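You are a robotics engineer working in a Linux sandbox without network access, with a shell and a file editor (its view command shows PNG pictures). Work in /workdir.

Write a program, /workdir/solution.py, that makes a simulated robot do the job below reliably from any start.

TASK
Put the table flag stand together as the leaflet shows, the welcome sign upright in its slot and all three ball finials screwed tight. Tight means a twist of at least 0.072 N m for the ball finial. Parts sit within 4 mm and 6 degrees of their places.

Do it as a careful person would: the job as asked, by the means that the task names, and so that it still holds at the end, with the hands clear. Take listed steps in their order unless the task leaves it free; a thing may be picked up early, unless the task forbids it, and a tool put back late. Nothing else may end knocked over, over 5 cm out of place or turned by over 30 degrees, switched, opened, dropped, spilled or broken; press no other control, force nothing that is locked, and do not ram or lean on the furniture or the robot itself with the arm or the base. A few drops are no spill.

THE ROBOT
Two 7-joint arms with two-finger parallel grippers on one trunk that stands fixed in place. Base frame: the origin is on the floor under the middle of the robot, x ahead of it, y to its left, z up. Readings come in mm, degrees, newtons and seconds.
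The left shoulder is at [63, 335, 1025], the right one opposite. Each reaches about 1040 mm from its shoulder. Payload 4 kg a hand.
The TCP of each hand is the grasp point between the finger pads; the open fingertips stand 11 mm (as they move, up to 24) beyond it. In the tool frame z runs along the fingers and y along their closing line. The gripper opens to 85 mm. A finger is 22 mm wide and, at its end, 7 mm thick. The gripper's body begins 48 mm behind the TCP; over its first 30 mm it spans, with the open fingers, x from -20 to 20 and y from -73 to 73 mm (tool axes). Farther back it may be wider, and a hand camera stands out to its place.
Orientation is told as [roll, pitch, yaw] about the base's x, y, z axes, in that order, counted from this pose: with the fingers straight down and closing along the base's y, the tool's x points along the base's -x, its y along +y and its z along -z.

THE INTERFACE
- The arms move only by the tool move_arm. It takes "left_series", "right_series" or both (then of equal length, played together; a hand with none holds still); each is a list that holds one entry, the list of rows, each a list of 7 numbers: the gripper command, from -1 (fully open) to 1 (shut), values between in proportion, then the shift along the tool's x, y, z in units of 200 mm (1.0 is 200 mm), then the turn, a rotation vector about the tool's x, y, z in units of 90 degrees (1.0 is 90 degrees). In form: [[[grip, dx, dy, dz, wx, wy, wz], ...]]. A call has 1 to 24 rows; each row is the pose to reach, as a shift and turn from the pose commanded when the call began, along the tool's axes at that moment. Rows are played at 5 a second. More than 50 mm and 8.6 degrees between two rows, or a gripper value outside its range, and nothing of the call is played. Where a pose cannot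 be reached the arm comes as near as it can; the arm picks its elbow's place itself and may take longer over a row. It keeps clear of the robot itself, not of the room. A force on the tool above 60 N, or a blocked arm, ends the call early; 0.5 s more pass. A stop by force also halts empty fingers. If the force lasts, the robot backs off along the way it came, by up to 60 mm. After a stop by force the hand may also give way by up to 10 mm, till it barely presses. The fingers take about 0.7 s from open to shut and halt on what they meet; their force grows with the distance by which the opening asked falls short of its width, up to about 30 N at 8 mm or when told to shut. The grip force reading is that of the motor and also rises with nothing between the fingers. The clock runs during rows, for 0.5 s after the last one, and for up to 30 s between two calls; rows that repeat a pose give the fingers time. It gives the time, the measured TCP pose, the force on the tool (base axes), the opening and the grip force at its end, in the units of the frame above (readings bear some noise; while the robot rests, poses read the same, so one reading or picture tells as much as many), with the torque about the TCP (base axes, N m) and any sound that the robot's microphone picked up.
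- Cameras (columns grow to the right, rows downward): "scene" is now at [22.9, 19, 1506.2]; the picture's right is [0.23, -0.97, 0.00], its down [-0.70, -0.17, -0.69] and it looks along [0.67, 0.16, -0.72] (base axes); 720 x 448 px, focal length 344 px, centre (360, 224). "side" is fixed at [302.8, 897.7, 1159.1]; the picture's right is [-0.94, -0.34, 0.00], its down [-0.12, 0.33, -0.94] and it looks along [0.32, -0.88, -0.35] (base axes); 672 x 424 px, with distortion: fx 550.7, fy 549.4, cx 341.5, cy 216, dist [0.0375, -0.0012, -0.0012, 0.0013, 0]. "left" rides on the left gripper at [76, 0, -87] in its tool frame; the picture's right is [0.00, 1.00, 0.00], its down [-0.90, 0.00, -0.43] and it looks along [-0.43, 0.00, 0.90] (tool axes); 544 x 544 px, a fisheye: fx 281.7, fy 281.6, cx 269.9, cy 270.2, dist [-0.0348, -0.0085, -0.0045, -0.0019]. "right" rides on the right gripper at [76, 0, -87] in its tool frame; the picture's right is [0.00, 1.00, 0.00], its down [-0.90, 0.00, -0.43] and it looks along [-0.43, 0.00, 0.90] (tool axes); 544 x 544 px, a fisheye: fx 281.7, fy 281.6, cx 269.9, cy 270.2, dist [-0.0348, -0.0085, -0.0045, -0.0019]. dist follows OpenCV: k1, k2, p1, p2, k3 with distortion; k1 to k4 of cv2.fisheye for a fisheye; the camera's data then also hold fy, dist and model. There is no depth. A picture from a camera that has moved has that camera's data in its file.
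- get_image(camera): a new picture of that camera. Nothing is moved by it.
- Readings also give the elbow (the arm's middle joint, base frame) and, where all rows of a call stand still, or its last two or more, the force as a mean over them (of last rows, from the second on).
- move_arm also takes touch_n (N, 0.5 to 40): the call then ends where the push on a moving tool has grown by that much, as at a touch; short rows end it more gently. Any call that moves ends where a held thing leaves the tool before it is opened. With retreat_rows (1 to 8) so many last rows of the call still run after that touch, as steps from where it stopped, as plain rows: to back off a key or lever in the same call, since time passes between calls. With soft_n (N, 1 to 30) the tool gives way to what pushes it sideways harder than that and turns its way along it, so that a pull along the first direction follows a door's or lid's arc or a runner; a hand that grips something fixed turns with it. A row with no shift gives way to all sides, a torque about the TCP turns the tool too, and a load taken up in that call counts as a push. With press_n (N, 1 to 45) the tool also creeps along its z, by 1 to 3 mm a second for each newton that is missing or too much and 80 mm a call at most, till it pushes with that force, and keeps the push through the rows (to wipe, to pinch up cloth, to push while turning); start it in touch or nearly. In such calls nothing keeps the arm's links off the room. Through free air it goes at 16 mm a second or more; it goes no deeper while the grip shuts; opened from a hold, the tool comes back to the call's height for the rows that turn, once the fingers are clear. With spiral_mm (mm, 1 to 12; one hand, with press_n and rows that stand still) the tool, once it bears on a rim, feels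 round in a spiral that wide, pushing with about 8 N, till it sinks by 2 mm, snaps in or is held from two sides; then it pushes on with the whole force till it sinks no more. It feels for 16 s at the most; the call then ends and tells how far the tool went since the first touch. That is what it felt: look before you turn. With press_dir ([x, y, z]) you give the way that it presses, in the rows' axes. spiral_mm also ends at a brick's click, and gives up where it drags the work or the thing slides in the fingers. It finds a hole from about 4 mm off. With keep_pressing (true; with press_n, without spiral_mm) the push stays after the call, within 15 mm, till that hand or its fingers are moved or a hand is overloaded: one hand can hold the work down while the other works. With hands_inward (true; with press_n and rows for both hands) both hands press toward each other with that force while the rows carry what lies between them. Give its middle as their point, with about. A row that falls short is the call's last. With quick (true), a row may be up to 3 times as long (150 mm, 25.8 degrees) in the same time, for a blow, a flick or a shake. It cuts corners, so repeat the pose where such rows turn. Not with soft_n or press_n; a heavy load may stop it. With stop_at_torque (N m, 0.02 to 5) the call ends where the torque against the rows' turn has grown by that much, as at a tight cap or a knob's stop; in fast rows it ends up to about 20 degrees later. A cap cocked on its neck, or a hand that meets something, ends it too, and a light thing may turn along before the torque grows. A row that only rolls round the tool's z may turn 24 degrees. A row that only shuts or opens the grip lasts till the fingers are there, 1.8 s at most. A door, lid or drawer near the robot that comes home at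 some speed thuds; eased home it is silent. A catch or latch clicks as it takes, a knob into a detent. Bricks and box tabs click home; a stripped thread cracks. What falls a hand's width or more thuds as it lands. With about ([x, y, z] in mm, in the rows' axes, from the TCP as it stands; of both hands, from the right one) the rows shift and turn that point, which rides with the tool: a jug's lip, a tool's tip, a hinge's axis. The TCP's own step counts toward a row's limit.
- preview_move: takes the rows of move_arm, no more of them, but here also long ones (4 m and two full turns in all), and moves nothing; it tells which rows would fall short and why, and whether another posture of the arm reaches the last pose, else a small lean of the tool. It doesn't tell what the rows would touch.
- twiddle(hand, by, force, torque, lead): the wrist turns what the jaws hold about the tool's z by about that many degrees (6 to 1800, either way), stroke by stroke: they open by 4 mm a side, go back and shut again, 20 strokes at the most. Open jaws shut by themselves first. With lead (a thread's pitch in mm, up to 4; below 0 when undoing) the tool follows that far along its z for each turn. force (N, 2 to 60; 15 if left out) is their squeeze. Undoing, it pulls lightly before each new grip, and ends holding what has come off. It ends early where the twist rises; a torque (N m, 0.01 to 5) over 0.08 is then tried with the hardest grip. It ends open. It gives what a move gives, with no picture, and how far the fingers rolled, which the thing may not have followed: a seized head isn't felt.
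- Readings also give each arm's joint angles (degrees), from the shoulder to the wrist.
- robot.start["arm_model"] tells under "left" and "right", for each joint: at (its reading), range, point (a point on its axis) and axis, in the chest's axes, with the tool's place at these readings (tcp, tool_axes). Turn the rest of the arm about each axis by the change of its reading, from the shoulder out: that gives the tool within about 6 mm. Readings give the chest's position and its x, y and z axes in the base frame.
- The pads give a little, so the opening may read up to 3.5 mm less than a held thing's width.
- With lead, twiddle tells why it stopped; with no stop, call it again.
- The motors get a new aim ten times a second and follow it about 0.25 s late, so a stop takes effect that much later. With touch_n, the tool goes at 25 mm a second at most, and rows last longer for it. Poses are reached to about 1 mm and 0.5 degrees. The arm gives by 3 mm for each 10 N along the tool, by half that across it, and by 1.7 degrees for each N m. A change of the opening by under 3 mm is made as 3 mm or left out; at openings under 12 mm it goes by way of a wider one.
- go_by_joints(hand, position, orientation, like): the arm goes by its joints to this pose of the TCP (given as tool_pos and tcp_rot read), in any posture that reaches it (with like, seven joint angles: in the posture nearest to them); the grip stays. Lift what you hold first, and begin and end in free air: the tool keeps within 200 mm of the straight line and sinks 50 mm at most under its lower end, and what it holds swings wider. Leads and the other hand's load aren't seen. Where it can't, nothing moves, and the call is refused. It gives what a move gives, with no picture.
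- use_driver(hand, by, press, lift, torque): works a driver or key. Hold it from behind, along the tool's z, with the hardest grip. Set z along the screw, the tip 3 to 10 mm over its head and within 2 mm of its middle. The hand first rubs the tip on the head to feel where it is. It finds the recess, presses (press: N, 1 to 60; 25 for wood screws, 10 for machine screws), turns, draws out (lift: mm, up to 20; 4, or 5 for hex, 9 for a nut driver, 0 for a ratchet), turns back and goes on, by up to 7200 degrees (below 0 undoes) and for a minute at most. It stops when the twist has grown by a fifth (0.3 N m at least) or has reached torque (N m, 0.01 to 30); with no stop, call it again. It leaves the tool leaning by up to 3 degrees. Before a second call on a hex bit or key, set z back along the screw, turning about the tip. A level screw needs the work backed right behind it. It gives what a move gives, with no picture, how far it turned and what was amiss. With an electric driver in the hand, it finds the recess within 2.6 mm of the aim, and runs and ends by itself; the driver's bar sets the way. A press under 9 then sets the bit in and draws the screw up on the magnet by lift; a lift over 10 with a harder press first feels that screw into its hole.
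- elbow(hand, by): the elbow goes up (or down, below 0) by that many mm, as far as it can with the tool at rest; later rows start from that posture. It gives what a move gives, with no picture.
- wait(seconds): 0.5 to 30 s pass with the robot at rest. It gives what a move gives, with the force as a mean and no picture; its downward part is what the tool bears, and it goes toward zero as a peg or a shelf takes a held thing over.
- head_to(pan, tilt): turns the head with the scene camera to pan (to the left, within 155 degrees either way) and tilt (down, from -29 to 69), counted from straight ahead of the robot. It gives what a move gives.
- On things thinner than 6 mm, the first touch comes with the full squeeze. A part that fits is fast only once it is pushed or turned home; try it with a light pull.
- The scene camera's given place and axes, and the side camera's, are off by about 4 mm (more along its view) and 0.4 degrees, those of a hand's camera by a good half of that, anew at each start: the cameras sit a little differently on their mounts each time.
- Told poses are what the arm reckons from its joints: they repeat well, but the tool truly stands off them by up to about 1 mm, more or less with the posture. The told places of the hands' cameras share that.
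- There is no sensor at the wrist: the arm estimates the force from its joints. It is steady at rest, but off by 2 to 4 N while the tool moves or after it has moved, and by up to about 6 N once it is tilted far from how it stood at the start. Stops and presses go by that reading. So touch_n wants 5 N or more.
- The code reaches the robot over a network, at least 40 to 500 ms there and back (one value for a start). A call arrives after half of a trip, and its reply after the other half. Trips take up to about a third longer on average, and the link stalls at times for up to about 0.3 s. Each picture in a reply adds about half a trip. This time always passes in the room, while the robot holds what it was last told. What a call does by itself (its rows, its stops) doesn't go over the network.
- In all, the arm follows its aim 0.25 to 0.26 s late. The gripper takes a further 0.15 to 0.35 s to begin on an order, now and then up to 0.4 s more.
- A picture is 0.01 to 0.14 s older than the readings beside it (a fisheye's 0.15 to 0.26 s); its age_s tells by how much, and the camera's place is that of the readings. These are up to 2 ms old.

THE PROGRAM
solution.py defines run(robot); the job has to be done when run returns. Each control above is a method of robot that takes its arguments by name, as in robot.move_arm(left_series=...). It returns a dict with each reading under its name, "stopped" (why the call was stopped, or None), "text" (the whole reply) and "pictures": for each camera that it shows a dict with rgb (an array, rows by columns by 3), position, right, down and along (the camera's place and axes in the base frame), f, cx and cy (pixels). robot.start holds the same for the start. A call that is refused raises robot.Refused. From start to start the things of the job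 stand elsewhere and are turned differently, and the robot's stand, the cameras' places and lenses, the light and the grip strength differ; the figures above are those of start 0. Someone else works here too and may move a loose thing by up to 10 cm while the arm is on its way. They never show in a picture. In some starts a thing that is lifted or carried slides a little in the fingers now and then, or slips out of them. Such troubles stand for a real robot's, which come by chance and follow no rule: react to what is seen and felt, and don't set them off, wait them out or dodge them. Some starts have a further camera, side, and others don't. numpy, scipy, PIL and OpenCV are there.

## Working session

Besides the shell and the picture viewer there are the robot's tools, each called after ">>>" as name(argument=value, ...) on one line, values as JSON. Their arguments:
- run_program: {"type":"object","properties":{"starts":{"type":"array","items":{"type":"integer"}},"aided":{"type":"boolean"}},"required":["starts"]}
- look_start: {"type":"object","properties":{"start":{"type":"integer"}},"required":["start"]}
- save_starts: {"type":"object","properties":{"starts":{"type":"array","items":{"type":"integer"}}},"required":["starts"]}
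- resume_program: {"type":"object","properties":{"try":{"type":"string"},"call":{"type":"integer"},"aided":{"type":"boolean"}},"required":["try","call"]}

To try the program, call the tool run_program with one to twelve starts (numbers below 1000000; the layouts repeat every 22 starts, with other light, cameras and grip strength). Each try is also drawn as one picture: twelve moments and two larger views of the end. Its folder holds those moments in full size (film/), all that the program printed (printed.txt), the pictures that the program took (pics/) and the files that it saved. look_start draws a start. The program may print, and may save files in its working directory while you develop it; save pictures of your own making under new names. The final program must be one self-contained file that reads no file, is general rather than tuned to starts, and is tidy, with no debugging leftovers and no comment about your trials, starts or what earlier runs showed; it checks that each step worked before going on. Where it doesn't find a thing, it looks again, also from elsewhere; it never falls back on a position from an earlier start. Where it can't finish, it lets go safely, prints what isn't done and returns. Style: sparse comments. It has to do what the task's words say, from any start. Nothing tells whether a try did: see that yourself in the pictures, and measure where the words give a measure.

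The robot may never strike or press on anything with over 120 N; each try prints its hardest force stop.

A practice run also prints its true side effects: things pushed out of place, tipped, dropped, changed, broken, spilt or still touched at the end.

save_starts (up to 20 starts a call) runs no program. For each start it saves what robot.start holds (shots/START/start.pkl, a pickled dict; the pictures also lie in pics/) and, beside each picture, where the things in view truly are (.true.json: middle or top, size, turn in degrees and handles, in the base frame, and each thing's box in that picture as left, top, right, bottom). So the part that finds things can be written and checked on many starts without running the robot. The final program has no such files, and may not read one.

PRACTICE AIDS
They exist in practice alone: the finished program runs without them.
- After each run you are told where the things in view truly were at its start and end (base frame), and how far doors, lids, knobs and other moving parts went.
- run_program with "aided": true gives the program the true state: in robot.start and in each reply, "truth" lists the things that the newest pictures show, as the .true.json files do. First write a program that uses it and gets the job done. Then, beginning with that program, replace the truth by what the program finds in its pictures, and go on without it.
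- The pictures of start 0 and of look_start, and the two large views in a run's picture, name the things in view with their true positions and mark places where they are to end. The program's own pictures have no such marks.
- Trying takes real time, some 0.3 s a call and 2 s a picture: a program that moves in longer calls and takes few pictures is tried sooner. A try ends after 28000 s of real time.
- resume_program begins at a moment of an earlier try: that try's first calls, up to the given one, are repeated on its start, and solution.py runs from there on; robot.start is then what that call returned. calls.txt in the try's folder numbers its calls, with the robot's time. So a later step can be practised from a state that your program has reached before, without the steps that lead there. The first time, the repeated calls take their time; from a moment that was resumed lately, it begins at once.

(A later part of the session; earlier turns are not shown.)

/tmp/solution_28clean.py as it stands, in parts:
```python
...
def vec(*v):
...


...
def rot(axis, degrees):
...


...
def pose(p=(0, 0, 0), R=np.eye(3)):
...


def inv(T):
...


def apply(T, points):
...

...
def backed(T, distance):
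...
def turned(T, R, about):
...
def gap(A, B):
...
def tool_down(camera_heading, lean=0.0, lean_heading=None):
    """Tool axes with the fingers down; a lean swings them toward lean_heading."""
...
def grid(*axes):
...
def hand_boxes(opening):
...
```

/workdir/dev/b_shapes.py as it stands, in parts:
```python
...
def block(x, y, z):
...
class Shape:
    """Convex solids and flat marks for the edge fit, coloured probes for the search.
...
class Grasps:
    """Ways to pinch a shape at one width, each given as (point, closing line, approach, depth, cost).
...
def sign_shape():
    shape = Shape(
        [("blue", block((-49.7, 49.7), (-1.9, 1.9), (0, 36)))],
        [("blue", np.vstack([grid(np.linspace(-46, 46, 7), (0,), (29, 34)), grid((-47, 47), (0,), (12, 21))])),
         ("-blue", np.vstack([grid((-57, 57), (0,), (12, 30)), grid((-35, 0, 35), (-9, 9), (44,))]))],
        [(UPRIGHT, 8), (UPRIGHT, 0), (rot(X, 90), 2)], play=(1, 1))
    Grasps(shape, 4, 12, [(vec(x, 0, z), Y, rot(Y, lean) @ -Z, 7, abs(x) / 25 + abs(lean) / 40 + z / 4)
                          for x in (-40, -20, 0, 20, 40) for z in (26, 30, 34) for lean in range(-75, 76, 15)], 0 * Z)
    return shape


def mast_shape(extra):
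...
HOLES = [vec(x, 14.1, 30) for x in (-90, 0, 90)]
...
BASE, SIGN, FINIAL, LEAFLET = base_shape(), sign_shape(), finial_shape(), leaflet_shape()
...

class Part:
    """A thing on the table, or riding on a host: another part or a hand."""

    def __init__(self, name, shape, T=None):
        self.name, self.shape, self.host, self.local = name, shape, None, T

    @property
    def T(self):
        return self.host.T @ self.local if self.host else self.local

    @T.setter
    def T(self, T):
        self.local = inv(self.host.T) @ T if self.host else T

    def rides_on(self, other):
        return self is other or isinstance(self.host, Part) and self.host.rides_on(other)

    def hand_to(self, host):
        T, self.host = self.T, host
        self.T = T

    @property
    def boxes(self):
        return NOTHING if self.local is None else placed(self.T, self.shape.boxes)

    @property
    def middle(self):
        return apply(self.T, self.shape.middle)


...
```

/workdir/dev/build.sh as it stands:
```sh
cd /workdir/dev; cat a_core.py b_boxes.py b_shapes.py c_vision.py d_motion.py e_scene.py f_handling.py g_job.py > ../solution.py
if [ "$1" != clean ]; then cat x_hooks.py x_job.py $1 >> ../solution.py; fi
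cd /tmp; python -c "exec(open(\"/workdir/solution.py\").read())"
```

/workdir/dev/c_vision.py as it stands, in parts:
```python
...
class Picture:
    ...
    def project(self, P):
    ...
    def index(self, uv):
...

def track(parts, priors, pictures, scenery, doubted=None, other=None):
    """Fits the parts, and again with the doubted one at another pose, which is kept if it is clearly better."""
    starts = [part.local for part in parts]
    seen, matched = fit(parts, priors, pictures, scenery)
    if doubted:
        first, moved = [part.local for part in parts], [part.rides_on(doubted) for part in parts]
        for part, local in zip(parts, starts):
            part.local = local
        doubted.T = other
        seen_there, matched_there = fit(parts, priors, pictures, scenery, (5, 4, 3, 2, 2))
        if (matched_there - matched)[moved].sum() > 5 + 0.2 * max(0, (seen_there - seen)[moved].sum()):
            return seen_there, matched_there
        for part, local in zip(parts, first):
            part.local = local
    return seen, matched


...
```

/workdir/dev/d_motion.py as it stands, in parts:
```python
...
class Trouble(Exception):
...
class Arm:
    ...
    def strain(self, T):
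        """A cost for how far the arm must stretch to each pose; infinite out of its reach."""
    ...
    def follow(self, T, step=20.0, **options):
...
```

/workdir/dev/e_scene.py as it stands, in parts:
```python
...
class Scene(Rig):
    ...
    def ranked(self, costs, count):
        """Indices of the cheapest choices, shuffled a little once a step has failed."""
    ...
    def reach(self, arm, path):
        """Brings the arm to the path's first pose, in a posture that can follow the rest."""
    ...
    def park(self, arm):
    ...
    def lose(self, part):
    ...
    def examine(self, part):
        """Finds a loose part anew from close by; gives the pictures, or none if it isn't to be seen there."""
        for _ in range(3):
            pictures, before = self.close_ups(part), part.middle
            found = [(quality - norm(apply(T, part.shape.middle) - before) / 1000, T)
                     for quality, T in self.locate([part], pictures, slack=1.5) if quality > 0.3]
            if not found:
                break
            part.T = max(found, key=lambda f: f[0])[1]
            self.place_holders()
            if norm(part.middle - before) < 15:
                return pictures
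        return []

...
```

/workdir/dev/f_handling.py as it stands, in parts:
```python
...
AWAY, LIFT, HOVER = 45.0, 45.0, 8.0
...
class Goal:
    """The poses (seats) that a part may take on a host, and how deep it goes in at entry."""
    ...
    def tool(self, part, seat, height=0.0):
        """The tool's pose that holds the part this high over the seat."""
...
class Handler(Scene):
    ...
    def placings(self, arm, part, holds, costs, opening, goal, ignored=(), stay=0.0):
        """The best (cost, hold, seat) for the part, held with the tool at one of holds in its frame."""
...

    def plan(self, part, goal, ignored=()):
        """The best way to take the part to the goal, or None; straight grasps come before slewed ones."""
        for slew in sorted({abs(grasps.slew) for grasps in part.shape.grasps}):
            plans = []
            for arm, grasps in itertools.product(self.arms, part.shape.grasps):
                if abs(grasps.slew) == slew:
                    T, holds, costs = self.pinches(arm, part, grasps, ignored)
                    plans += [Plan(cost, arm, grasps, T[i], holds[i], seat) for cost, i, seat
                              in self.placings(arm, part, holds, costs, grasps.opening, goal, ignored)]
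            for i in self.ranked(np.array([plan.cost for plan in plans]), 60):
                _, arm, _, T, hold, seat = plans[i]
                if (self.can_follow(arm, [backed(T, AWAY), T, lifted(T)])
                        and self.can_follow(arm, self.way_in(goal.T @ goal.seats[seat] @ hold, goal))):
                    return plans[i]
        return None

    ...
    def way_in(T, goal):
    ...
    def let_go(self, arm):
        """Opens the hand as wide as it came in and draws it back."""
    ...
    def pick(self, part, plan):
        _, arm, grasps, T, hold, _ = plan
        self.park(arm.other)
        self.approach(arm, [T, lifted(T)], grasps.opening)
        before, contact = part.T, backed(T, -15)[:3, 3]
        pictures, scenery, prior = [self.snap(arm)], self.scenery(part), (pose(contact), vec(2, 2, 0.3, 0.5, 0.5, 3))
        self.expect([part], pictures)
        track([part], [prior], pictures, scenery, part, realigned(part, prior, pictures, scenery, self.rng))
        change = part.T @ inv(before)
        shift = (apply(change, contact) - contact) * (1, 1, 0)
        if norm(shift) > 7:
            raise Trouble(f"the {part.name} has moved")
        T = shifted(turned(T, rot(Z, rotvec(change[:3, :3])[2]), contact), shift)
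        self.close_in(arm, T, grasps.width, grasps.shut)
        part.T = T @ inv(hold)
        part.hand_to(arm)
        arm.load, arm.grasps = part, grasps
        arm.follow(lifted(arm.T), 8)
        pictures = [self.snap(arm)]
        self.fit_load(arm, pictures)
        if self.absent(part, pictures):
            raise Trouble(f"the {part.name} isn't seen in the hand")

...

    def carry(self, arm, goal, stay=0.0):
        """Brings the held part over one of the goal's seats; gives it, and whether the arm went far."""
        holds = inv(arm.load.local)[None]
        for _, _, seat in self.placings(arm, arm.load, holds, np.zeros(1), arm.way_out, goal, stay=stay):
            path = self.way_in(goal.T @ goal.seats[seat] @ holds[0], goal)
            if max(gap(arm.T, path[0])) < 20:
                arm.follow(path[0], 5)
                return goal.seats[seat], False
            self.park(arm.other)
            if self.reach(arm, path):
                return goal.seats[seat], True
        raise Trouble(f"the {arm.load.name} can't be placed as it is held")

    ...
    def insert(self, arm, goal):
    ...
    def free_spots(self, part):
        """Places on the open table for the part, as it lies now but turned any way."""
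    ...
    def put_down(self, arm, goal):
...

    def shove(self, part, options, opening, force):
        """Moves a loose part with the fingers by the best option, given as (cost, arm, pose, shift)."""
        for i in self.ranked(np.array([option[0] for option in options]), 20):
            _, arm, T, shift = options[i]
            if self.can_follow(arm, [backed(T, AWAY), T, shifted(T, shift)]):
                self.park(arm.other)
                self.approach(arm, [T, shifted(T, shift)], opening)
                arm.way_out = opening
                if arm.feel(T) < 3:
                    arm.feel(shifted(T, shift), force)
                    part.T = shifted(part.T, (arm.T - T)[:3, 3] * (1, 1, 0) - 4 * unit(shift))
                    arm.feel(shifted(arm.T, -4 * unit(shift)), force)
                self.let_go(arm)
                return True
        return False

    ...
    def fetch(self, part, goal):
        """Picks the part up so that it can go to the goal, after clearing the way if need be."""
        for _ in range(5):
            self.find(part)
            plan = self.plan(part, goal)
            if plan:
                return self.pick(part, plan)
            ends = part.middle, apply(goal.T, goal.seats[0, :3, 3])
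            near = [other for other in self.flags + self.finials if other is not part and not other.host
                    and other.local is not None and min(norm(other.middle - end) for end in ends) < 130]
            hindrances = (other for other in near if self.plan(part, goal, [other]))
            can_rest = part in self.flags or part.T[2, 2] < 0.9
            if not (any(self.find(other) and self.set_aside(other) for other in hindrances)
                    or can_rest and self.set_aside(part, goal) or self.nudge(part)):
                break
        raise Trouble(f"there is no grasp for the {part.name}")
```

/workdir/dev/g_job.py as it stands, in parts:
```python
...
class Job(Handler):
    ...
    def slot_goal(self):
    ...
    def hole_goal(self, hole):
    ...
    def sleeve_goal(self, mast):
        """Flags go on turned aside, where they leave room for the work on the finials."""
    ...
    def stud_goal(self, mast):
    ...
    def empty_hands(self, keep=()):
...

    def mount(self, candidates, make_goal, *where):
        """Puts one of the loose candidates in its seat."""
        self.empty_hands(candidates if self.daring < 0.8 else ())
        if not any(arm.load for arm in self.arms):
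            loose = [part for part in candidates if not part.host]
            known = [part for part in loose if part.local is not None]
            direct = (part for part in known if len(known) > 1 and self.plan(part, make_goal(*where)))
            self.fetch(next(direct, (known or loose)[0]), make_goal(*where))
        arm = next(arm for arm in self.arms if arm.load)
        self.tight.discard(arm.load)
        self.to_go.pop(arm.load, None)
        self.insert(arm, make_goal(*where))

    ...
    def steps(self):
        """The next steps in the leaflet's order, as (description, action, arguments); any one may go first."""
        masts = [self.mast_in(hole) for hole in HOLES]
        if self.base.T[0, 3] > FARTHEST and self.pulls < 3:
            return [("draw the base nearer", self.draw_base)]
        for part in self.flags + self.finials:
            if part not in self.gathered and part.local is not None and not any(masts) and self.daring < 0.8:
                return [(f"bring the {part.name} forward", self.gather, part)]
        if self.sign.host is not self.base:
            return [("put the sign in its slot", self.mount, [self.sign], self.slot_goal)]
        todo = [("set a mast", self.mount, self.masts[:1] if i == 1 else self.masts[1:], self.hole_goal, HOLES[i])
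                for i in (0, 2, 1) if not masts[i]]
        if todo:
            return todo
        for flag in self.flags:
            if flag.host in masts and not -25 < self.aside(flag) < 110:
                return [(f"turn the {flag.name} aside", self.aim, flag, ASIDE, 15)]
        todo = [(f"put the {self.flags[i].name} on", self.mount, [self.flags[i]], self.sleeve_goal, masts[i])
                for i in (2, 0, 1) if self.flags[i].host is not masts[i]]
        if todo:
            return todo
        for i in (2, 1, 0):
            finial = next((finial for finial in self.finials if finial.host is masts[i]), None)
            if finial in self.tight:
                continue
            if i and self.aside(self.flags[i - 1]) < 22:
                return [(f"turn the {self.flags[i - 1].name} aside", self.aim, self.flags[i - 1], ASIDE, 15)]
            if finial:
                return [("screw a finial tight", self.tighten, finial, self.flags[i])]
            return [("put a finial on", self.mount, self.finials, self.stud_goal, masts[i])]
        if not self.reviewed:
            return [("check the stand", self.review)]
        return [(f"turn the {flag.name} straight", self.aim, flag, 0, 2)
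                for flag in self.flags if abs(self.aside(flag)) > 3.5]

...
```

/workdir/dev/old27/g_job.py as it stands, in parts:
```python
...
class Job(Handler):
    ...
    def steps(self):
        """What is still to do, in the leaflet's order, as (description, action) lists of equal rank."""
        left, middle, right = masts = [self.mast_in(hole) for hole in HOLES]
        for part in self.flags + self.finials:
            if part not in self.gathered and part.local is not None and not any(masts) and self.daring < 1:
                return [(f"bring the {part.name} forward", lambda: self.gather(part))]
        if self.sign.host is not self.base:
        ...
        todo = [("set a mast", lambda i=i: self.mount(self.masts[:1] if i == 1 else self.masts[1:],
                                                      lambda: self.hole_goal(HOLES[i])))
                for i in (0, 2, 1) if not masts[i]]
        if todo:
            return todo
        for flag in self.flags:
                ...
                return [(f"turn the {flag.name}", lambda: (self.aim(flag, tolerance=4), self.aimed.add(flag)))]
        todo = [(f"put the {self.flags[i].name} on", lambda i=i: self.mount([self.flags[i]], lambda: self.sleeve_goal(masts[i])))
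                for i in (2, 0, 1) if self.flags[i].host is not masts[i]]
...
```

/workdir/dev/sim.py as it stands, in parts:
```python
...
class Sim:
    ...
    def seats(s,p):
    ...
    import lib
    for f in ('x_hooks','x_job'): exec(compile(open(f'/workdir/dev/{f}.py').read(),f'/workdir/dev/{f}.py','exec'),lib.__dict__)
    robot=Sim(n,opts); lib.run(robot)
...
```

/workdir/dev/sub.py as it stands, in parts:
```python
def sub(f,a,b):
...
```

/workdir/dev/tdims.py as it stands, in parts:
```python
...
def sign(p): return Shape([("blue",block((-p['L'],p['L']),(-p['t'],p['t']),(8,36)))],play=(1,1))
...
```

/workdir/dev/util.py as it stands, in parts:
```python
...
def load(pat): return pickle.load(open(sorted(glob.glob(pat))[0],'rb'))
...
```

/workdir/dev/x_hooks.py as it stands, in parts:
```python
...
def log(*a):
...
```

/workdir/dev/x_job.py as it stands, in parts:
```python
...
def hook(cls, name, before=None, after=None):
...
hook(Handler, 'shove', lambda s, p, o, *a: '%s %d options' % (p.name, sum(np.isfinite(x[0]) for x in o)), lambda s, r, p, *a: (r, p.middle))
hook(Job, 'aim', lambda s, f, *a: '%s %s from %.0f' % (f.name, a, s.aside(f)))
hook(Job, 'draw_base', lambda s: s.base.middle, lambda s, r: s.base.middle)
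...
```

View /tmp/m.png

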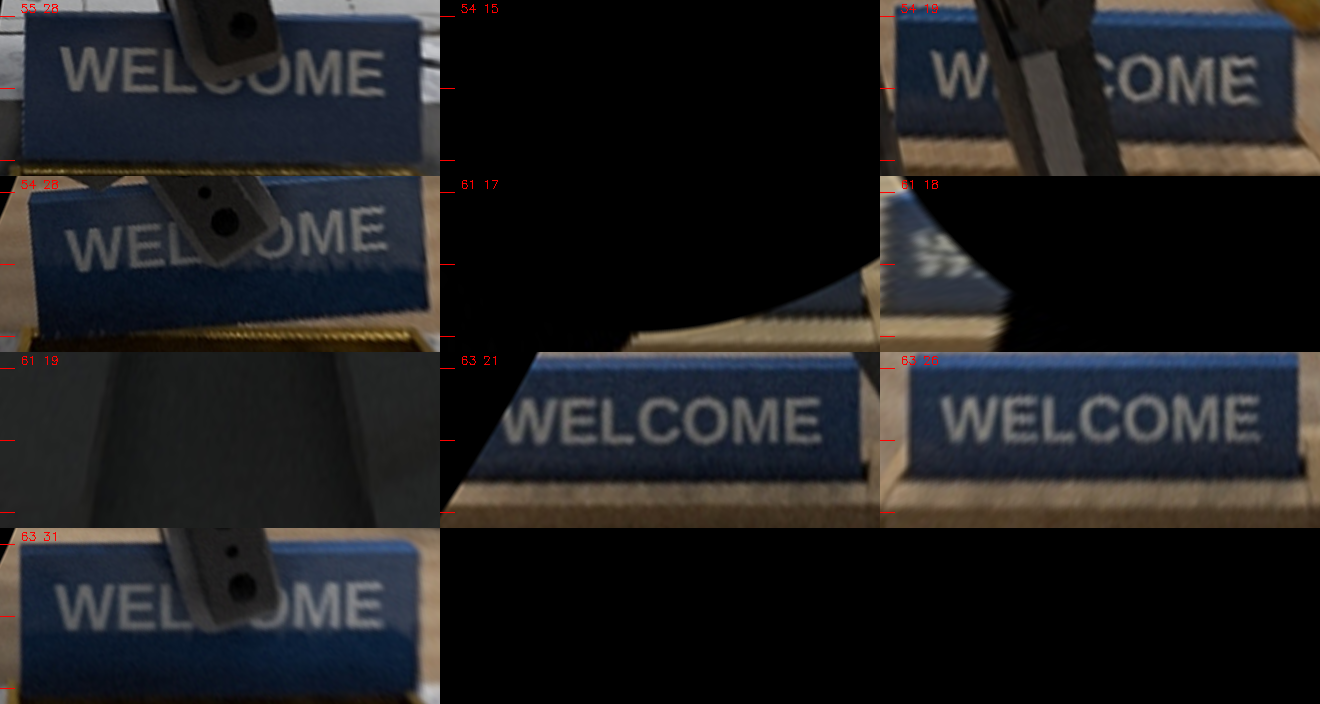

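```bash
cd /workdir/dev; export OMP_NUM_THREADS=1; cat > /tmp/e.py <<'E'
import sys; sys.path.insert(0,'/workdir/dev')
from sub import sub
sub('b_shapes.py','''for z in (26, 30, 34) for lean in range(-75, 76, 15)], 0 * Z)
''','''for z in (26, 30, 34) for lean in range(-75, 76, 15)], 0 * Z)
    Grasps(shape, 36, 46, [(vec(x, 0, 18), Z, rot(Z, lean) @ Y * side, 3, abs(lean) / 20)
                           for x in (-33, 33) for side in (1, -1) for lean in range(-30, 31, 10)], 0 * Z, bite=0.4)
''')
sub('b_shapes.py','''

class Part:''','''OPEN_HAND = Shape([("dark", apply(B, block((-1, 1), (-1, 1), (-1, 1)) * B[3, :3])) for B in hand_boxes(50)])


class Part:''')
sub('c_vision.py','''def track(parts''','''def right_way_up(sign, pictures):
    """The sign's pose that has the lettering, which is lighter than the rest, in its upper half."""
    bands = apply(sign.T, grid(np.arange(-38, 39), (0,), (12, 24))).reshape(-1, 2, 3)
    lead = 0.0
    for picture in pictures:
        pixels = picture.index(picture.project(bands))
        lead += picture.free[pixels].all(1) @ np.diff(picture.tones[pixels][..., 2])[:, 0]
    return sign.T if lead > 0 else sign.T @ pose(36 * Z, rot(Y, 180))


def track(parts''')
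sub('e_scene.py','''            part.T = max(found, key=lambda f: f[0])[1]
''','''            part.T = max(found, key=lambda f: f[0])[1]
            if part is self.sign and part.T[2, 2] < 0.9:
                part.T = right_way_up(part, pictures)
''')
sub('f_handling.py','''    def plan(self, part, goal, ignored=()):''','''    def plan(self, part, goal, ignored=(), arms=None):''')
sub('f_handling.py','itertools.product(self.arms, part.shape.grasps)','itertools.product(arms or self.arms, part.shape.grasps)')
sub('f_handling.py','''        _, arm, grasps, T, hold, _ = plan
        self.park(arm.other)
''','''        (_, arm, grasps, T, hold, _), giver = plan, part.host
        if not giver:
            self.park(arm.other)
''')
sub('f_handling.py','''        arm.load, arm.grasps = part, grasps
''','''        arm.load, arm.grasps = part, grasps
        if giver:
            self.let_go(giver)
            self.park(giver)
''')
sub('f_handling.py','''    def carry(self, arm, goal, stay=0.0):
        """Brings the held part over one of the goal's seats; gives it, and whether the arm went far."""
        holds = inv(arm.load.local)[None]
        for _, _, seat in self.placings(arm, arm.load, holds, np.zeros(1), arm.way_out, goal, stay=stay):
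            path = self.way_in(goal.T @ goal.seats[seat] @ holds[0], goal)
            if max(gap(arm.T, path[0])) < 20:
                arm.follow(path[0], 5)
                return goal.seats[seat], False
            self.park(arm.other)
            if self.reach(arm, path):
                return goal.seats[seat], True
''','''    def seats_for(self, arm, goal, stay=0.0):
        """The goal's seats that suit the part as it is held, the best first."""
        choices = self.placings(arm, arm.load, inv(arm.load.local)[None], np.zeros(1), arm.way_out, goal, stay=stay)
        return [goal.seats[seat] for _, _, seat in choices]

    def carry(self, arm, goal, stay=0.0):
        """Brings the held part over one of the goal's seats; gives it, and whether the arm went far."""
        for seat in self.seats_for(arm, goal, stay):
            path = self.way_in(goal.tool(arm.load, seat), goal)
            if max(gap(arm.T, path[0])) < 20:
                arm.follow(path[0], 5)
                return seat, False
            self.park(arm.other)
            if self.reach(arm, path):
                return seat, True
''')
sub('f_handling.py','''    def shove(self, part''','''    def hand_over(self, part, goal):
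        """Lifts the part with one hand and takes it from there with the other, by a hold that suits the goal."""
        plan = self.plan(part, Goal(None, *self.free_spots(part), 15))
        if not plan:
            return False
        self.pick(part, plan)
        giver = plan.arm
        offers = np.array([pose((560, giver.out * 40, 940), tool_down(way + camera, 35, way))
                           for way in range(0, 360, 30) for camera in range(0, 360, 45)])
        for T in offers[self.ranked(giver.strain(offers) + giver.out * offers[:, 1, 2], 40)]:
            self.parts.append(Part("", OPEN_HAND, T))
            plan = self.plan(Part("", part.shape, T @ part.local), goal, [part], [giver.other])
            self.parts.pop()
            if plan and self.reach(giver, [T, backed(T, AWAY)]):
                self.pick(part, plan)
                return True
        raise Trouble(f"the {part.name} can't be handed over")

    def shove(self, part''')
sub('f_handling.py','''                return self.pick(part, plan)
            ends''','''                return self.pick(part, plan)
            if part is self.sign and part.T[2, 2] < 0.9 and self.hand_over(part, goal):
                return
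            ends''')
sub('g_job.py','''    def mount(self, candidates, make_goal, *where):
        """Puts one of the loose candidates in its seat."""
        self.empty_hands(candidates if self.daring < 0.8 else ())
''','''    def mount(self, candidates, goal):
        """Puts one of the loose candidates in its seat."""
        self.empty_hands([arm.load for arm in self.arms
                          if arm.load in candidates and self.daring < 0.8 and self.seats_for(arm, goal)])
''')
sub('g_job.py','''self.plan(part, make_goal(*where)))
            self.fetch(next(direct, (known or loose)[0]), make_goal(*where))''','''self.plan(part, goal))
            self.fetch(next(direct, (known or loose)[0]), goal)''')
sub('g_job.py','self.insert(arm, make_goal(*where))','self.insert(arm, goal)')
sub('g_job.py','[self.sign], self.slot_goal)]','[self.sign], self.slot_goal())]')
sub('g_job.py','self.hole_goal, HOLES[i])','self.hole_goal(HOLES[i]))')
sub('g_job.py','self.sleeve_goal, masts[i])','self.sleeve_goal(masts[i]))')
sub('g_job.py','self.stud_goal, masts[i])','self.stud_goal(masts[i]))')
sub('x_job.py','''hook(Job, 'aim',''','''hook(Handler, 'hand_over', lambda s, p, *a: p.name, lambda s, r, *a: r)
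hook(Job, 'aim',''')
E
python /tmp/e.py; grep -n "lose(self" -A4 e_scene.py; sh build.sh; (python sim.py 3 drop=sign > /tmp/s3.out 2>&1 &) ; python sim.py 8 drop=sign > /tmp/s8.out 2>&1; cat /tmp/s3.out /tmp/s8.out; grep -n -A22 -m1 "dropped" /tmp/sim8/log.txt | cut -c1-200
```

```text
125:    def lose(self, part):
126-        for lost in [part, *self.guests(part)]:
127-            lost.host = lost.local = None
128-
129-    def locate(self, kind, pictures, ignored=(), slack=1.0):
SIM: fell welcome sign 24.701103362703634
SIM: dropped
145 Could not put the sign in its slot: the held thing left the tool
SIM: fell welcome sign 5.906004917522864
350 Could not put the sign in its slot: the welcome sign isn't seen in its place
2376 The flag stand is together.
2376 cpu 197 pictures 266
8 end [('ball ', 'short', 120), ('ball ', 'tall ', 120), ('ball ', 'short', 120), ('pink ', 'short', 0.1), ('red f', 'tall ', 0.2), ('short', 'base'), ('short', 'base'), ('tall ', 'base'), ('welco', 'base'), ('white', 'short', -0.1)]
```

```bash
cd /workdir/dev; cat /tmp/s3.out; head -40 /tmp/sim8/log.txt | cut -c1-220
```

```text
     0 review 
     0 survey 
    84  survey []
   107 examine base True p14 [753.4  43.2 755.8] err [0.4 0.2 0.8] yaw -101/-101 tilt 0/0
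   107 STEP ['bring the pink flag forward'] cpu 11
   107 STEP ['bring the red flag forward'] cpu 12
   107 STEP ['bring the white flag forward'] cpu 13
   107 STEP ['bring the ball finial forward'] cpu 14
   107 STEP ['bring the ball finial forward'] cpu 14
   107 STEP ['bring the ball finial forward'] cpu 15
   107 STEP ['put the sign in its slot'] cpu 16
   121 examine welcome sign True p16 [645.4  15.  766.2] err [ 0.4 -0.   0.2] yaw -96/-96 tilt 1/0
   121 pick welcome sign right w4 slew 0 lean 30 [644.3   5.8 793.7]
   139  close_in right open 3.6 off [ 0.  0. -0.] F [0, 0, 0] | f1 p17 welcom 71/88 d[-0.4 -0.1  0. ] err [ 0.  -0.2  0.2] yaw -96/-96 tilt 1/0
   142  fit_load f2 p18 welcom 51/55 d[-0.2  0.7 -0.6] err [-0.1  0.6 -0.4] yaw -96/-96 tilt 1/0
Could not put the sign in its slot: the held thing left the tool
   145 lose welcome sign
   150 review 
   169 examine base True p20 [753.5  43.2 755.9] err [0.5 0.2 0.9] yaw -101/-101 tilt 0/0
   169 STEP ['put the sign in its slot'] cpu 19
   169 survey 
   236  survey []
   263 examine welcome sign True p34 [ 555.  -329.7  742.2] err [-0.5  0.3  0.2] yaw 165/-14 tilt 92/90
   263 hand_over welcome sign
   263 pick welcome sign right w36 slew 0 lean 10 [ 590.5 -338.3  765.6]
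   280  close_in right open 35.6 off [0. 0. 0.] F [0, 0, 0] | f3 p35 welcom 81/92 d[ 0.9 -0.4  0.1] err [ 0.5 -0.1  0.4] yaw 166/-14 tilt 91/90
   283  fit_load f4 p36 welcom 74/83 d[0.3 0.  0.2] err [ 0.7 -0.1  0.5] yaw 166/-14 tilt 90/90
   291 pick welcome sign left w4 slew 0 lean 58 [503.8   2.8 930.3]
   303  close_in left open 3.6 off [0. 0. 0.] F [0, 0, 0] | f5 p37 welcom 73/77 d[-0.9  0.1 -0.2] err [-0.2 -0.3  0.3] yaw 173/-6 tilt 55/127
   314  fit_load f6 p38 welcom 66/79 d[0.4 0.8 0.5] err [0.3 0.8 0.8] yaw 175/-6 tilt 54/127
   314  hand_over True
   324  carry True lean 14
   337  fit_load f7 p39,40,41 base 357/521 282/402 291/402 d[-0.3 -0.3  0.7] err [-0.1 -0.2  0.7] yaw -101/-101 tilt 0/0; welcom 66/82 105/127 110/127 d[-0.1  0.1 -0.4] err [-0.3 -0.2  0.7] yaw 79/-101 tilt 1/179
   343  fit_load f8 p42,43 base 385/554 246/366 d[ 0.  -0.   0.8] err [-0.1 -0.3  0.8] yaw -101/-101 tilt 0/0; welcom 63/80 44/51 d[-0.1  0.1  0.1] err [-0.3 -0.1  0.8] yaw 79/-101 tilt 0/180
   343  offset [ 0.3 -1.9  0.5]
   350  offset [ 1.4 -1.3  1.6]
   350 presence welcome sign 0.00 [44, 45]
Could not put the sign in its slot: the welcome sign isn't seen in its place
   350 review 
   376 examine base True p47 [753.5  43.1 756. ] err [0.5 0.1 1. ] yaw -101/-101 tilt 0/0
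```

```bash
cd /workdir/dev; export OMP_NUM_THREADS=1; cat > x_drop.py <<'E'

_insert = Handler.insert
def insert(s, arm, goal):
    part = arm.load
    if part is s.sign and not hasattr(s, 'dropped'):
        s.dropped = 1
        ghost = Part('', SIGN, turned(part.T, rot(part.T[:3, 0], 30 * np.sign(np.sin(s.now['clock'] * 77))), part.middle))
        s.put_down(arm, Goal(None, *s.free_spots(ghost), 15))
        s.lose(part); log('DROPPED'); return
    _insert(s, arm, goal)
    if part is s.sign: raise Enough
Handler.insert = insert
Job.gather = lambda s, p: s.gathered.add(p)
E
sh build.sh x_drop.py; cat /tmp/s3.out
```

```text
(no output)
```

>>> run_program(starts=[0,2,4,9], aided=true)

```text
start 0: the program ran to its end; ended at 566 s after 263 calls; force stops 0; side effects: none; picture: runs/033_start0/film.png
truly, at the start (base frame, mm): flag stand base middle [752.0, 181.0, 755.0], turned -94.0 degrees; short mast middle [585.0, 360.0, 816.0], turned 0.0 degrees; pink flag middle [557.0, 260.0, 767.0], turned 175.0 degrees; tall mast middle [725.0, 360.0, 833.0], turned 0.0 degrees; red flag middle [637.0, -78.0, 755.0], turned 66.0 degrees; short mast middle [655.0, 360.0, 816.0], turned 0.0 degrees; white flag middle [782.0, 5.0, 767.0], turned -96.0 degrees; welcome sign middle [628.0, 130.0, 766.0], turned -122.0 degrees; ball finial middle [532.0, 214.0, 749.0], turned -94.0 degrees; ball finial middle [636.0, 435.0, 749.0], turned -5.0 degrees; ball finial middle [544.0, 155.0, 749.0], turned -127.0 degrees; mast holder middle [655.0, 360.0, 754.0], turned -90.0 degrees; flag holder middle [694.0, -45.0, 761.0], turned -96.0 degrees; sign holder middle [628.0, 130.0, 748.0], turned -122.0 degrees
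truly, at the end (base frame, mm): flag stand base middle [752.0, 181.0, 755.0], turned -94.0 degrees; short mast middle [585.0, 360.0, 816.0], turned 0.0 degrees; pink flag middle [557.0, 260.0, 767.0], turned 175.0 degrees; tall mast middle [725.0, 360.0, 833.0], turned 0.0 degrees; red flag middle [637.0, -78.0, 755.0], turned 66.0 degrees; short mast middle [655.0, 360.0, 816.0], turned 0.0 degrees; white flag middle [782.0, 5.0, 767.0], turned -96.0 degrees; welcome sign middle [728.0, 184.0, 766.0], turned -94.0 degrees; ball finial middle [532.0, 214.0, 749.0], turned -94.0 degrees; ball finial middle [636.0, 435.0, 749.0], turned -5.0 degrees; ball finial middle [544.0, 155.0, 749.0], turned -127.0 degrees; sign holder middle [628.0, 130.0, 748.0], turned -122.0 degrees; flag holder middle [694.0, -45.0, 761.0], turned -96.0 degrees; mast holder middle [655.0, 360.0, 754.0], turned -90.0 degrees; leaflet middle [964.0, 70.0, 873.0], turned -97.0 degrees
298 Could not put the sign in its slot: the fingers closed to 0 mm
376 Could not put the sign in its slot: the welcome sign has moved
566 stopped early
566 cpu 40 pictures 55

start 2: the program ran to its end; ended at 602 s after 284 calls; force stops 0; side effects: none; picture: runs/033_start2/film.png
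truly, at the start (base frame, mm): flag stand base middle [742.0, 93.0, 755.0], turned -82.0 degrees; short mast middle [551.0, 339.0, 816.0], turned 0.0 degrees; pink flag middle [734.0, -124.0, 781.0], turned -19.0 degrees; tall mast middle [691.0, 338.0, 833.0], turned 0.0 degrees; red flag middle [659.0, 25.0, 767.0], turned 94.0 degrees; short mast middle [621.0, 339.0, 816.0], turned 0.0 degrees; white flag middle [606.0, -198.0, 767.0], turned 4.0 degrees; welcome sign middle [617.0, 114.0, 766.0], turned -83.0 degrees; ball finial middle [533.0, 108.0, 749.0], turned 148.0 degrees; ball finial middle [810.0, -78.0, 749.0], turned 57.0 degrees; ball finial middle [674.0, 249.0, 749.0], turned 93.0 degrees; flag holder middle [655.0, -113.0, 761.0], turned -90.0 degrees; sign holder middle [617.0, 114.0, 748.0], turned -83.0 degrees; mast holder middle [621.0, 339.0, 754.0], turned -90.0 degrees
truly, at the end (base frame, mm): flag stand base middle [742.0, 93.0, 755.0], turned -82.0 degrees; short mast middle [551.0, 340.0, 816.0], turned 0.0 degrees; pink flag middle [734.0, -124.0, 781.0], turned -19.0 degrees; tall mast middle [691.0, 338.0, 833.0], turned 0.0 degrees; red flag middle [659.0, 25.0, 767.0], turned 94.0 degrees; short mast middle [621.0, 339.0, 816.0], turned 0.0 degrees; white flag middle [606.0, -198.0, 767.0], turned 4.0 degrees; welcome sign middle [717.0, 90.0, 766.0], turned -82.0 degrees; ball finial middle [533.0, 108.0, 749.0], turned 148.0 degrees; ball finial middle [810.0, -78.0, 749.0], turned 57.0 degrees; ball finial middle [674.0, 249.0, 749.0], turned 93.0 degrees; sign holder middle [617.0, 114.0, 748.0], turned -83.0 degrees; flag holder middle [655.0, -113.0, 761.0], turned -90.0 degrees; leaflet middle [979.0, 139.0, 873.0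], turned -93.0 degrees; mast holder middle [621.0, 339.0, 754.0], turned -90.0 degrees
330 Could not put the sign in its slot: the fingers closed to 0 mm
458 Could not put the sign in its slot: the welcome sign can't be placed as it is held
602 stopped early
602 cpu 43 pictures 60

start 4: the program ran to its end; ended at 756 s after 335 calls; force stops 0; side effects: none; picture: runs/033_start4/film.png
truly, at the start (base frame, mm): flag stand base middle [739.0, 78.0, 755.0], turned -94.0 degrees; short mast middle [576.0, 373.0, 816.0], turned -15.0 degrees; pink flag middle [544.0, -4.0, 767.0], turned -7.0 degrees; tall mast middle [711.0, 337.0, 833.0], turned -15.0 degrees; red flag middle [537.0, 179.0, 767.0], turned 11.0 degrees; short mast middle [644.0, 355.0, 816.0], turned -15.0 degrees; white flag middle [779.0, -168.0, 744.0], turned -77.0 degrees; welcome sign middle [652.0, 144.0, 766.0], turned -94.0 degrees; ball finial middle [630.0, -6.0, 749.0], turned -6.0 degrees; ball finial middle [739.0, 262.0, 749.0], turned -140.0 degrees; ball finial middle [541.0, 248.0, 749.0], turned -159.0 degrees; mast holder middle [644.0, 355.0, 754.0], turned -105.0 degrees; sign holder middle [652.0, 144.0, 748.0], turned -94.0 degrees; flag holder middle [639.0, -138.0, 761.0], turned -83.0 degrees
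truly, at the end (base frame, mm): flag stand base middle [739.0, 78.0, 755.0], turned -94.0 degrees; short mast middle [576.0, 373.0, 816.0], turned -15.0 degrees; pink flag middle [525.0, 52.0, 744.0], turned 87.0 degrees; tall mast middle [711.0, 337.0, 833.0], turned -15.0 degrees; red flag middle [537.0, 179.0, 767.0], turned 11.0 degrees; short mast middle [644.0, 355.0, 816.0], turned -15.0 degrees; white flag middle [779.0, -168.0, 744.0], turned -77.0 degrees; welcome sign middle [715.0, 79.0, 766.0], turned 86.0 degrees; ball finial middle [629.0, -7.0, 749.0], turned -84.0 degrees; ball finial middle [739.0, 262.0, 749.0], turned -140.0 degrees; ball finial middle [541.0, 248.0, 749.0], turned -159.0 degrees; sign holder middle [654.0, 152.0, 748.0], turned -96.0 degrees; flag holder middle [639.0, -138.0, 761.0], turned -83.0 degrees; leaflet middle [969.0, 127.0, 873.0], turned -86.0 degrees; mast holder middle [644.0, 355.0, 754.0], turned -105.0 degrees
332 Could not put the sign in its slot: stopped (right hand): the held thing left the tool; the commanded pose is now the measured one
639 Could not put the sign in its slot: the welcome sign can't be placed as it is held
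756 stopped early
756 cpu 53 pictures 74

start 9: the program ran to its end; ended at 794 s after 357 calls; force stops 0; side effects: none; picture: runs/033_start9/film.png
truly, at the start (base frame, mm): flag stand base middle [726.0, 119.0, 755.0], turned -90.0 degrees; short mast middle [546.0, 301.0, 816.0], turned -2.0 degrees; pink flag middle [669.0, 102.0, 755.0], turned 104.0 degrees; tall mast middle [686.0, 297.0, 833.0], turned -2.0 degrees; red flag middle [642.0, -165.0, 781.0], turned -90.0 degrees; short mast middle [616.0, 299.0, 816.0], turned -2.0 degrees; white flag middle [593.0, -15.0, 767.0], turned -173.0 degrees; welcome sign middle [615.0, 107.0, 766.0], turned -78.0 degrees; ball finial middle [569.0, 220.0, 749.0], turned -126.0 degrees; ball finial middle [544.0, 374.0, 749.0], turned 14.0 degrees; ball finial middle [520.0, 187.0, 749.0], turned -72.0 degrees; flag holder middle [698.0, -136.0, 761.0], turned -102.0 degrees; mast holder middle [616.0, 299.0, 754.0], turned -92.0 degrees; sign holder middle [615.0, 107.0, 748.0], turned -78.0 degrees
truly, at the end (base frame, mm): flag stand base middle [726.0, 119.0, 755.0], turned -90.0 degrees; short mast middle [546.0, 301.0, 816.0], turned -2.0 degrees; pink flag middle [551.0, 51.0, 744.0], turned 16.0 degrees; tall mast middle [686.0, 297.0, 833.0], turned -2.0 degrees; red flag middle [673.0, -178.0, 756.0], turned -104.0 degrees; short mast middle [616.0, 299.0, 816.0], turned -2.0 degrees; white flag middle [593.0, -15.0, 767.0], turned -173.0 degrees; welcome sign middle [701.0, 119.0, 766.0], turned 90.0 degrees; ball finial middle [569.0, 220.0, 749.0], turned -126.0 degrees; ball finial middle [544.0, 374.0, 749.0], turned 14.0 degrees; ball finial middle [520.0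, 187.0, 749.0], turned -72.0 degrees; sign holder middle [615.0, 107.0, 748.0], turned -78.0 degrees; flag holder middle [698.0, -136.0, 761.0], turned -102.0 degrees; mast holder middle [616.0, 299.0, 754.0], turned -92.0 degrees; leaflet middle [969.0, 113.0, 873.0], turned -89.0 degrees
405 Could not put the sign in its slot: stopped (left hand): the held thing left the tool; the commanded pose is now the measured one
653 Could not put the sign in its slot: the welcome sign can't be placed as it is held
793 stopped early
793 cpu 57 pictures 77
```

```bash
cd /workdir; for s in 0 2; do echo == $s; sed -n '/DROPPED/,$p' runs/033_start$s/log.txt | grep -v -E "STEP|review|examine base|survey" | cut -c1-230; done
```

```text
== 0
   157 DROPPED
   271 examine welcome sign True p32 [547.8  41.  742.5] err [-0.2 -0.   0.5] yaw -124/-124 tilt 91/90
   271 hand_over welcome sign
   271 pick welcome sign right w36 slew 0 lean 1 [565.8  68.5 764.2]
Could not put the sign in its slot: the fingers closed to 0 mm
   318 presence welcome sign 0.40 [34, 35]
   337 examine welcome sign True p37 [558.8  35.4 742.5] err [0.8 1.4 0.5] yaw -128/-128 tilt 90/90
   337 hand_over welcome sign
   337 pick welcome sign right w36 slew 0 lean 1 [538.7   9.5 763.8]
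   362  close_in right open 36.1 off [-0.7  0.1 -0.3] F [-0.6, -0.7, 1.9] | f4 p38 welcom 69/101 d[-1.9 -1.8 -0.6] err [-1.1 -0.3 -0.1] yaw -128/-128 tilt 89/90
   365  fit_load f5 p39 welcom 45/79 d[-1.3  0.2 -1.6] err [-1.  -0.5 -1.3] yaw -127/-128 tilt 89/90
   370 pick welcome sign left w4 slew 0 lean 65 [627.3 -16.3 901.9]
Could not put the sign in its slot: the welcome sign has moved
   376 REFUSED go_by_joints it found no way there; nothing moved [ 560. -330. 1020.] [ -41.9   41.7  -78.8   85.7 -133.   -77.9  142.3] from [ -13.2   72.   -86.    62.2 -140.9  -83.1  -63.4]
   422  carry True lean 10
   449 examine welcome sign True p44 [554.   42.7 742.7] err [-0.   0.7  0.7] yaw 90/90 tilt 89/90
   449 hand_over welcome sign
   449 pick welcome sign left w36 slew 0 lean 1 [553.5   9.6 764.1]
   472  close_in left open 36.1 off [0.  0.6 0.2] F [-0.9, 1.8, 0.9] | f7 p45 welcom 67/100 d[-0.2  0.3 -0.9] err [-0.3  1.  -0.2] yaw 90/90 tilt 89/90
   475  fit_load f8 p46 welcom 60/78 d[ 0.4  1.4 -2.5] err [ 0.4  1.8 -2. ] yaw 90/90 tilt 89/90
   475 REFUSED go_by_joints it found no way there; nothing moved [560.  40. 940.] [  -6.6   32.9  -36.7  102.1   -6.3   22.4 -135.4] from [ 15.8  55.8 -36.1  72.9  35.   61.4  33.6]
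   486 pick welcome sign right w4 slew 0 lean 67 [569.  -33.9 957.9]
   500  close_in right open 4.0 off [ 1.2  0.3 -0.2] F [1.2, -2.4, -0.2] | f9 p47 welcom 57/69 d[-1.3  1.9 -0. ] err [-0.6 -0.6 -0.9] yaw -60/-60 tilt 90/91
   516  fit_load f10 p48 welcom 54/67 d[1.1 0.2 0.5] err [ 0.2 -0.1 -0.4] yaw -62/-60 tilt 92/91
   516  hand_over True
   516 REFUSED go_by_joints it found no way there; nothing moved [725.1 150.5 809.1] [ 16.   76.1 -20.7  36.6 -29.3  52.3  83.4] from [  -8.3   34.   -17.9  111.2  -91.9   47.5 -102.4]
   531  carry True lean 47
   553  fit_load f11 p49,50,51 base 281/414 247/386 352/535 d[-0.  -0.6 -0.7] err [ 0.9  0.4 -0.7] yaw -94/-94 tilt 0/0; welcom 62/66 52/89 84/104 d[ 0.3 -0.   0.6] err [ 1.2 -0.6 -0.6] yaw -94/-94 tilt 2/2
   559  fit_load f12 p52,53 base 99/149 306/432 d[-0.2  0.  -0.5] err [ 0.7  0.5 -0.5] yaw -94/-94 tilt 0/0; welcom 7/9 38/46 d[-0.   0.1  0.1] err [ 1.  -0.6 -0.8] yaw -94/-94 tilt 0/1
   559  offset [ 1.  -0.3  0.1]
   566  offset [ 0.4 -0.7  0.7]
   566  confirm f13 p54,55 base 204/306 388/511 d[ 0.   0.1 -0.5] err [ 0.7  0.6 -0.5] yaw -94/-94 tilt 0/0; welcom 30/36 62/78 d[ 0.6  0.2 -1.1] err [ 0.6 -0.6 -1.1] yaw -94/-94 tilt 1/0
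stopped early
cpu 40 pictures 55
== 2
   185 DROPPED
   301 examine welcome sign True p34 [548.8  24.2 741.3] err [-1.2  0.2 -0.7] yaw -144/36 tilt 91/90
   301 hand_over welcome sign
   301 pick welcome sign left w36 slew 0 lean 10 [572.4  41.7 765.6]
Could not put the sign in its slot: the fingers closed to 0 mm
   356 presence welcome sign 0.15 [36, 37]
   380 examine welcome sign True p39 [556.9  13.  743.3] err [ 0.9 -1.   1.3] yaw -150/30 tilt 88/90
   391 examine welcome sign True p41 [555.9  13.5 742.6] err [-0.1 -0.5  0.6] yaw -150/30 tilt 91/90
   391 hand_over welcome sign
   391 pick welcome sign right w36 slew 0 lean 1 [527.3  -2.7 763.8]
   416  close_in right open 35.9 off [ 0.7 -0.1  0.4] F [-0.6, 1.3, -1.6] | f4 p42 welcom 76/102 d[0.6 0.7 0.1] err [0.5 0.2 0.7] yaw -150/30 tilt 92/90
   419  fit_load f5 p43 welcom 51/72 d[ 0.1 -0.1 -0.5] err [-0.2  0.9 -0.2] yaw -150/30 tilt 91/90
   426 pick welcome sign left w4 slew 0 lean 60 [622.5 -77.2 937.9]
   444  close_in left open 4.0 off [-0.7  0.2 -0.7] F [-1.1, 6.0, 0.9] | f6 p44 welcom 44/65 d[-1.1 -0.4  0. ] err [-0.8 -0.2 -0.1] yaw 120/-60 tilt 55/54
   458  fit_load f7 p45 welcom 56/79 d[ 1.1 -1.2 -0. ] err [ 0.7 -0.7  0.2] yaw 119/-60 tilt 55/55
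   458  hand_over True
Could not put the sign in its slot: the welcome sign can't be placed as it is held
   458 REFUSED go_by_joints it found no way there; nothing moved [ 560.   291.7 1020. ] [-10.9  22.4 -22.8  86.2  11.4  63.5 -13.9] from [   8.6   68.6  -22.5   32.   -38.4   90.4 -150.8]
   498  carry True lean 10
   534 examine welcome sign True p51 [592.7 254.7 758.4] err [2.7 0.7 0.4] yaw 90/-90 tilt 1/0
   534 pick welcome sign left w4 slew 0 lean 15 [592.3 259.3 787.8]
   554  close_in left open 4.0 off [-0.   0.5  0.2] F [-0.1, 1.8, 2.3] | f8 p52 welcom 46/79 d[-1.1  0.  -0. ] err [1.6 0.8 0.4] yaw 90/-90 tilt 1/0
   557  fit_load f9 p53 welcom 53/72 d[ 0.6 -1.2  0.3] err [ 0.2 -0.8  1.3] yaw 90/-90 tilt 2/1
   563  carry True lean 16
   588  fit_load f10 p54,55,56 base 328/496 284/420 290/365 d[ 0.5 -2.6  0.1] err [ 1.  -1.2  0.1] yaw -82/-82 tilt 0/0; welcom 37/61 55/72 60/79 d[ 0.6 -0.7 -0.6] err [ 1.2 -0.8 -0.1] yaw 97/-83 tilt 1/1
   591   ! move_arm stopped in row 4 (left hand): touch 
   594  fit_load f11 p57,58 base 330/484 297/350 d[ 0.1 -0.3  0. ] err [ 1.1 -1.4  0. ] yaw -82/-82 tilt 0/0; welcom 33/54 20/25 d[-0.3 -0.1  0.4] err [ 0.6 -1.1  0.3] yaw 98/-82 tilt 1/1
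   594  offset [0.8 0.4 1.4]
   602  offset [0.3 0.7 0.3]
   602  confirm f12 p59,60 base 343/526 407/491 d[0.1 0.2 0.2] err [ 1.2 -1.1  0.2] yaw -82/-82 tilt 0/0; welcom 59/79 47/56 d[0.  0.6 0.8] err [ 1.6 -1.1  0.8] yaw 98/-82 tilt 0/0
stopped early
cpu 43 pictures 60
```

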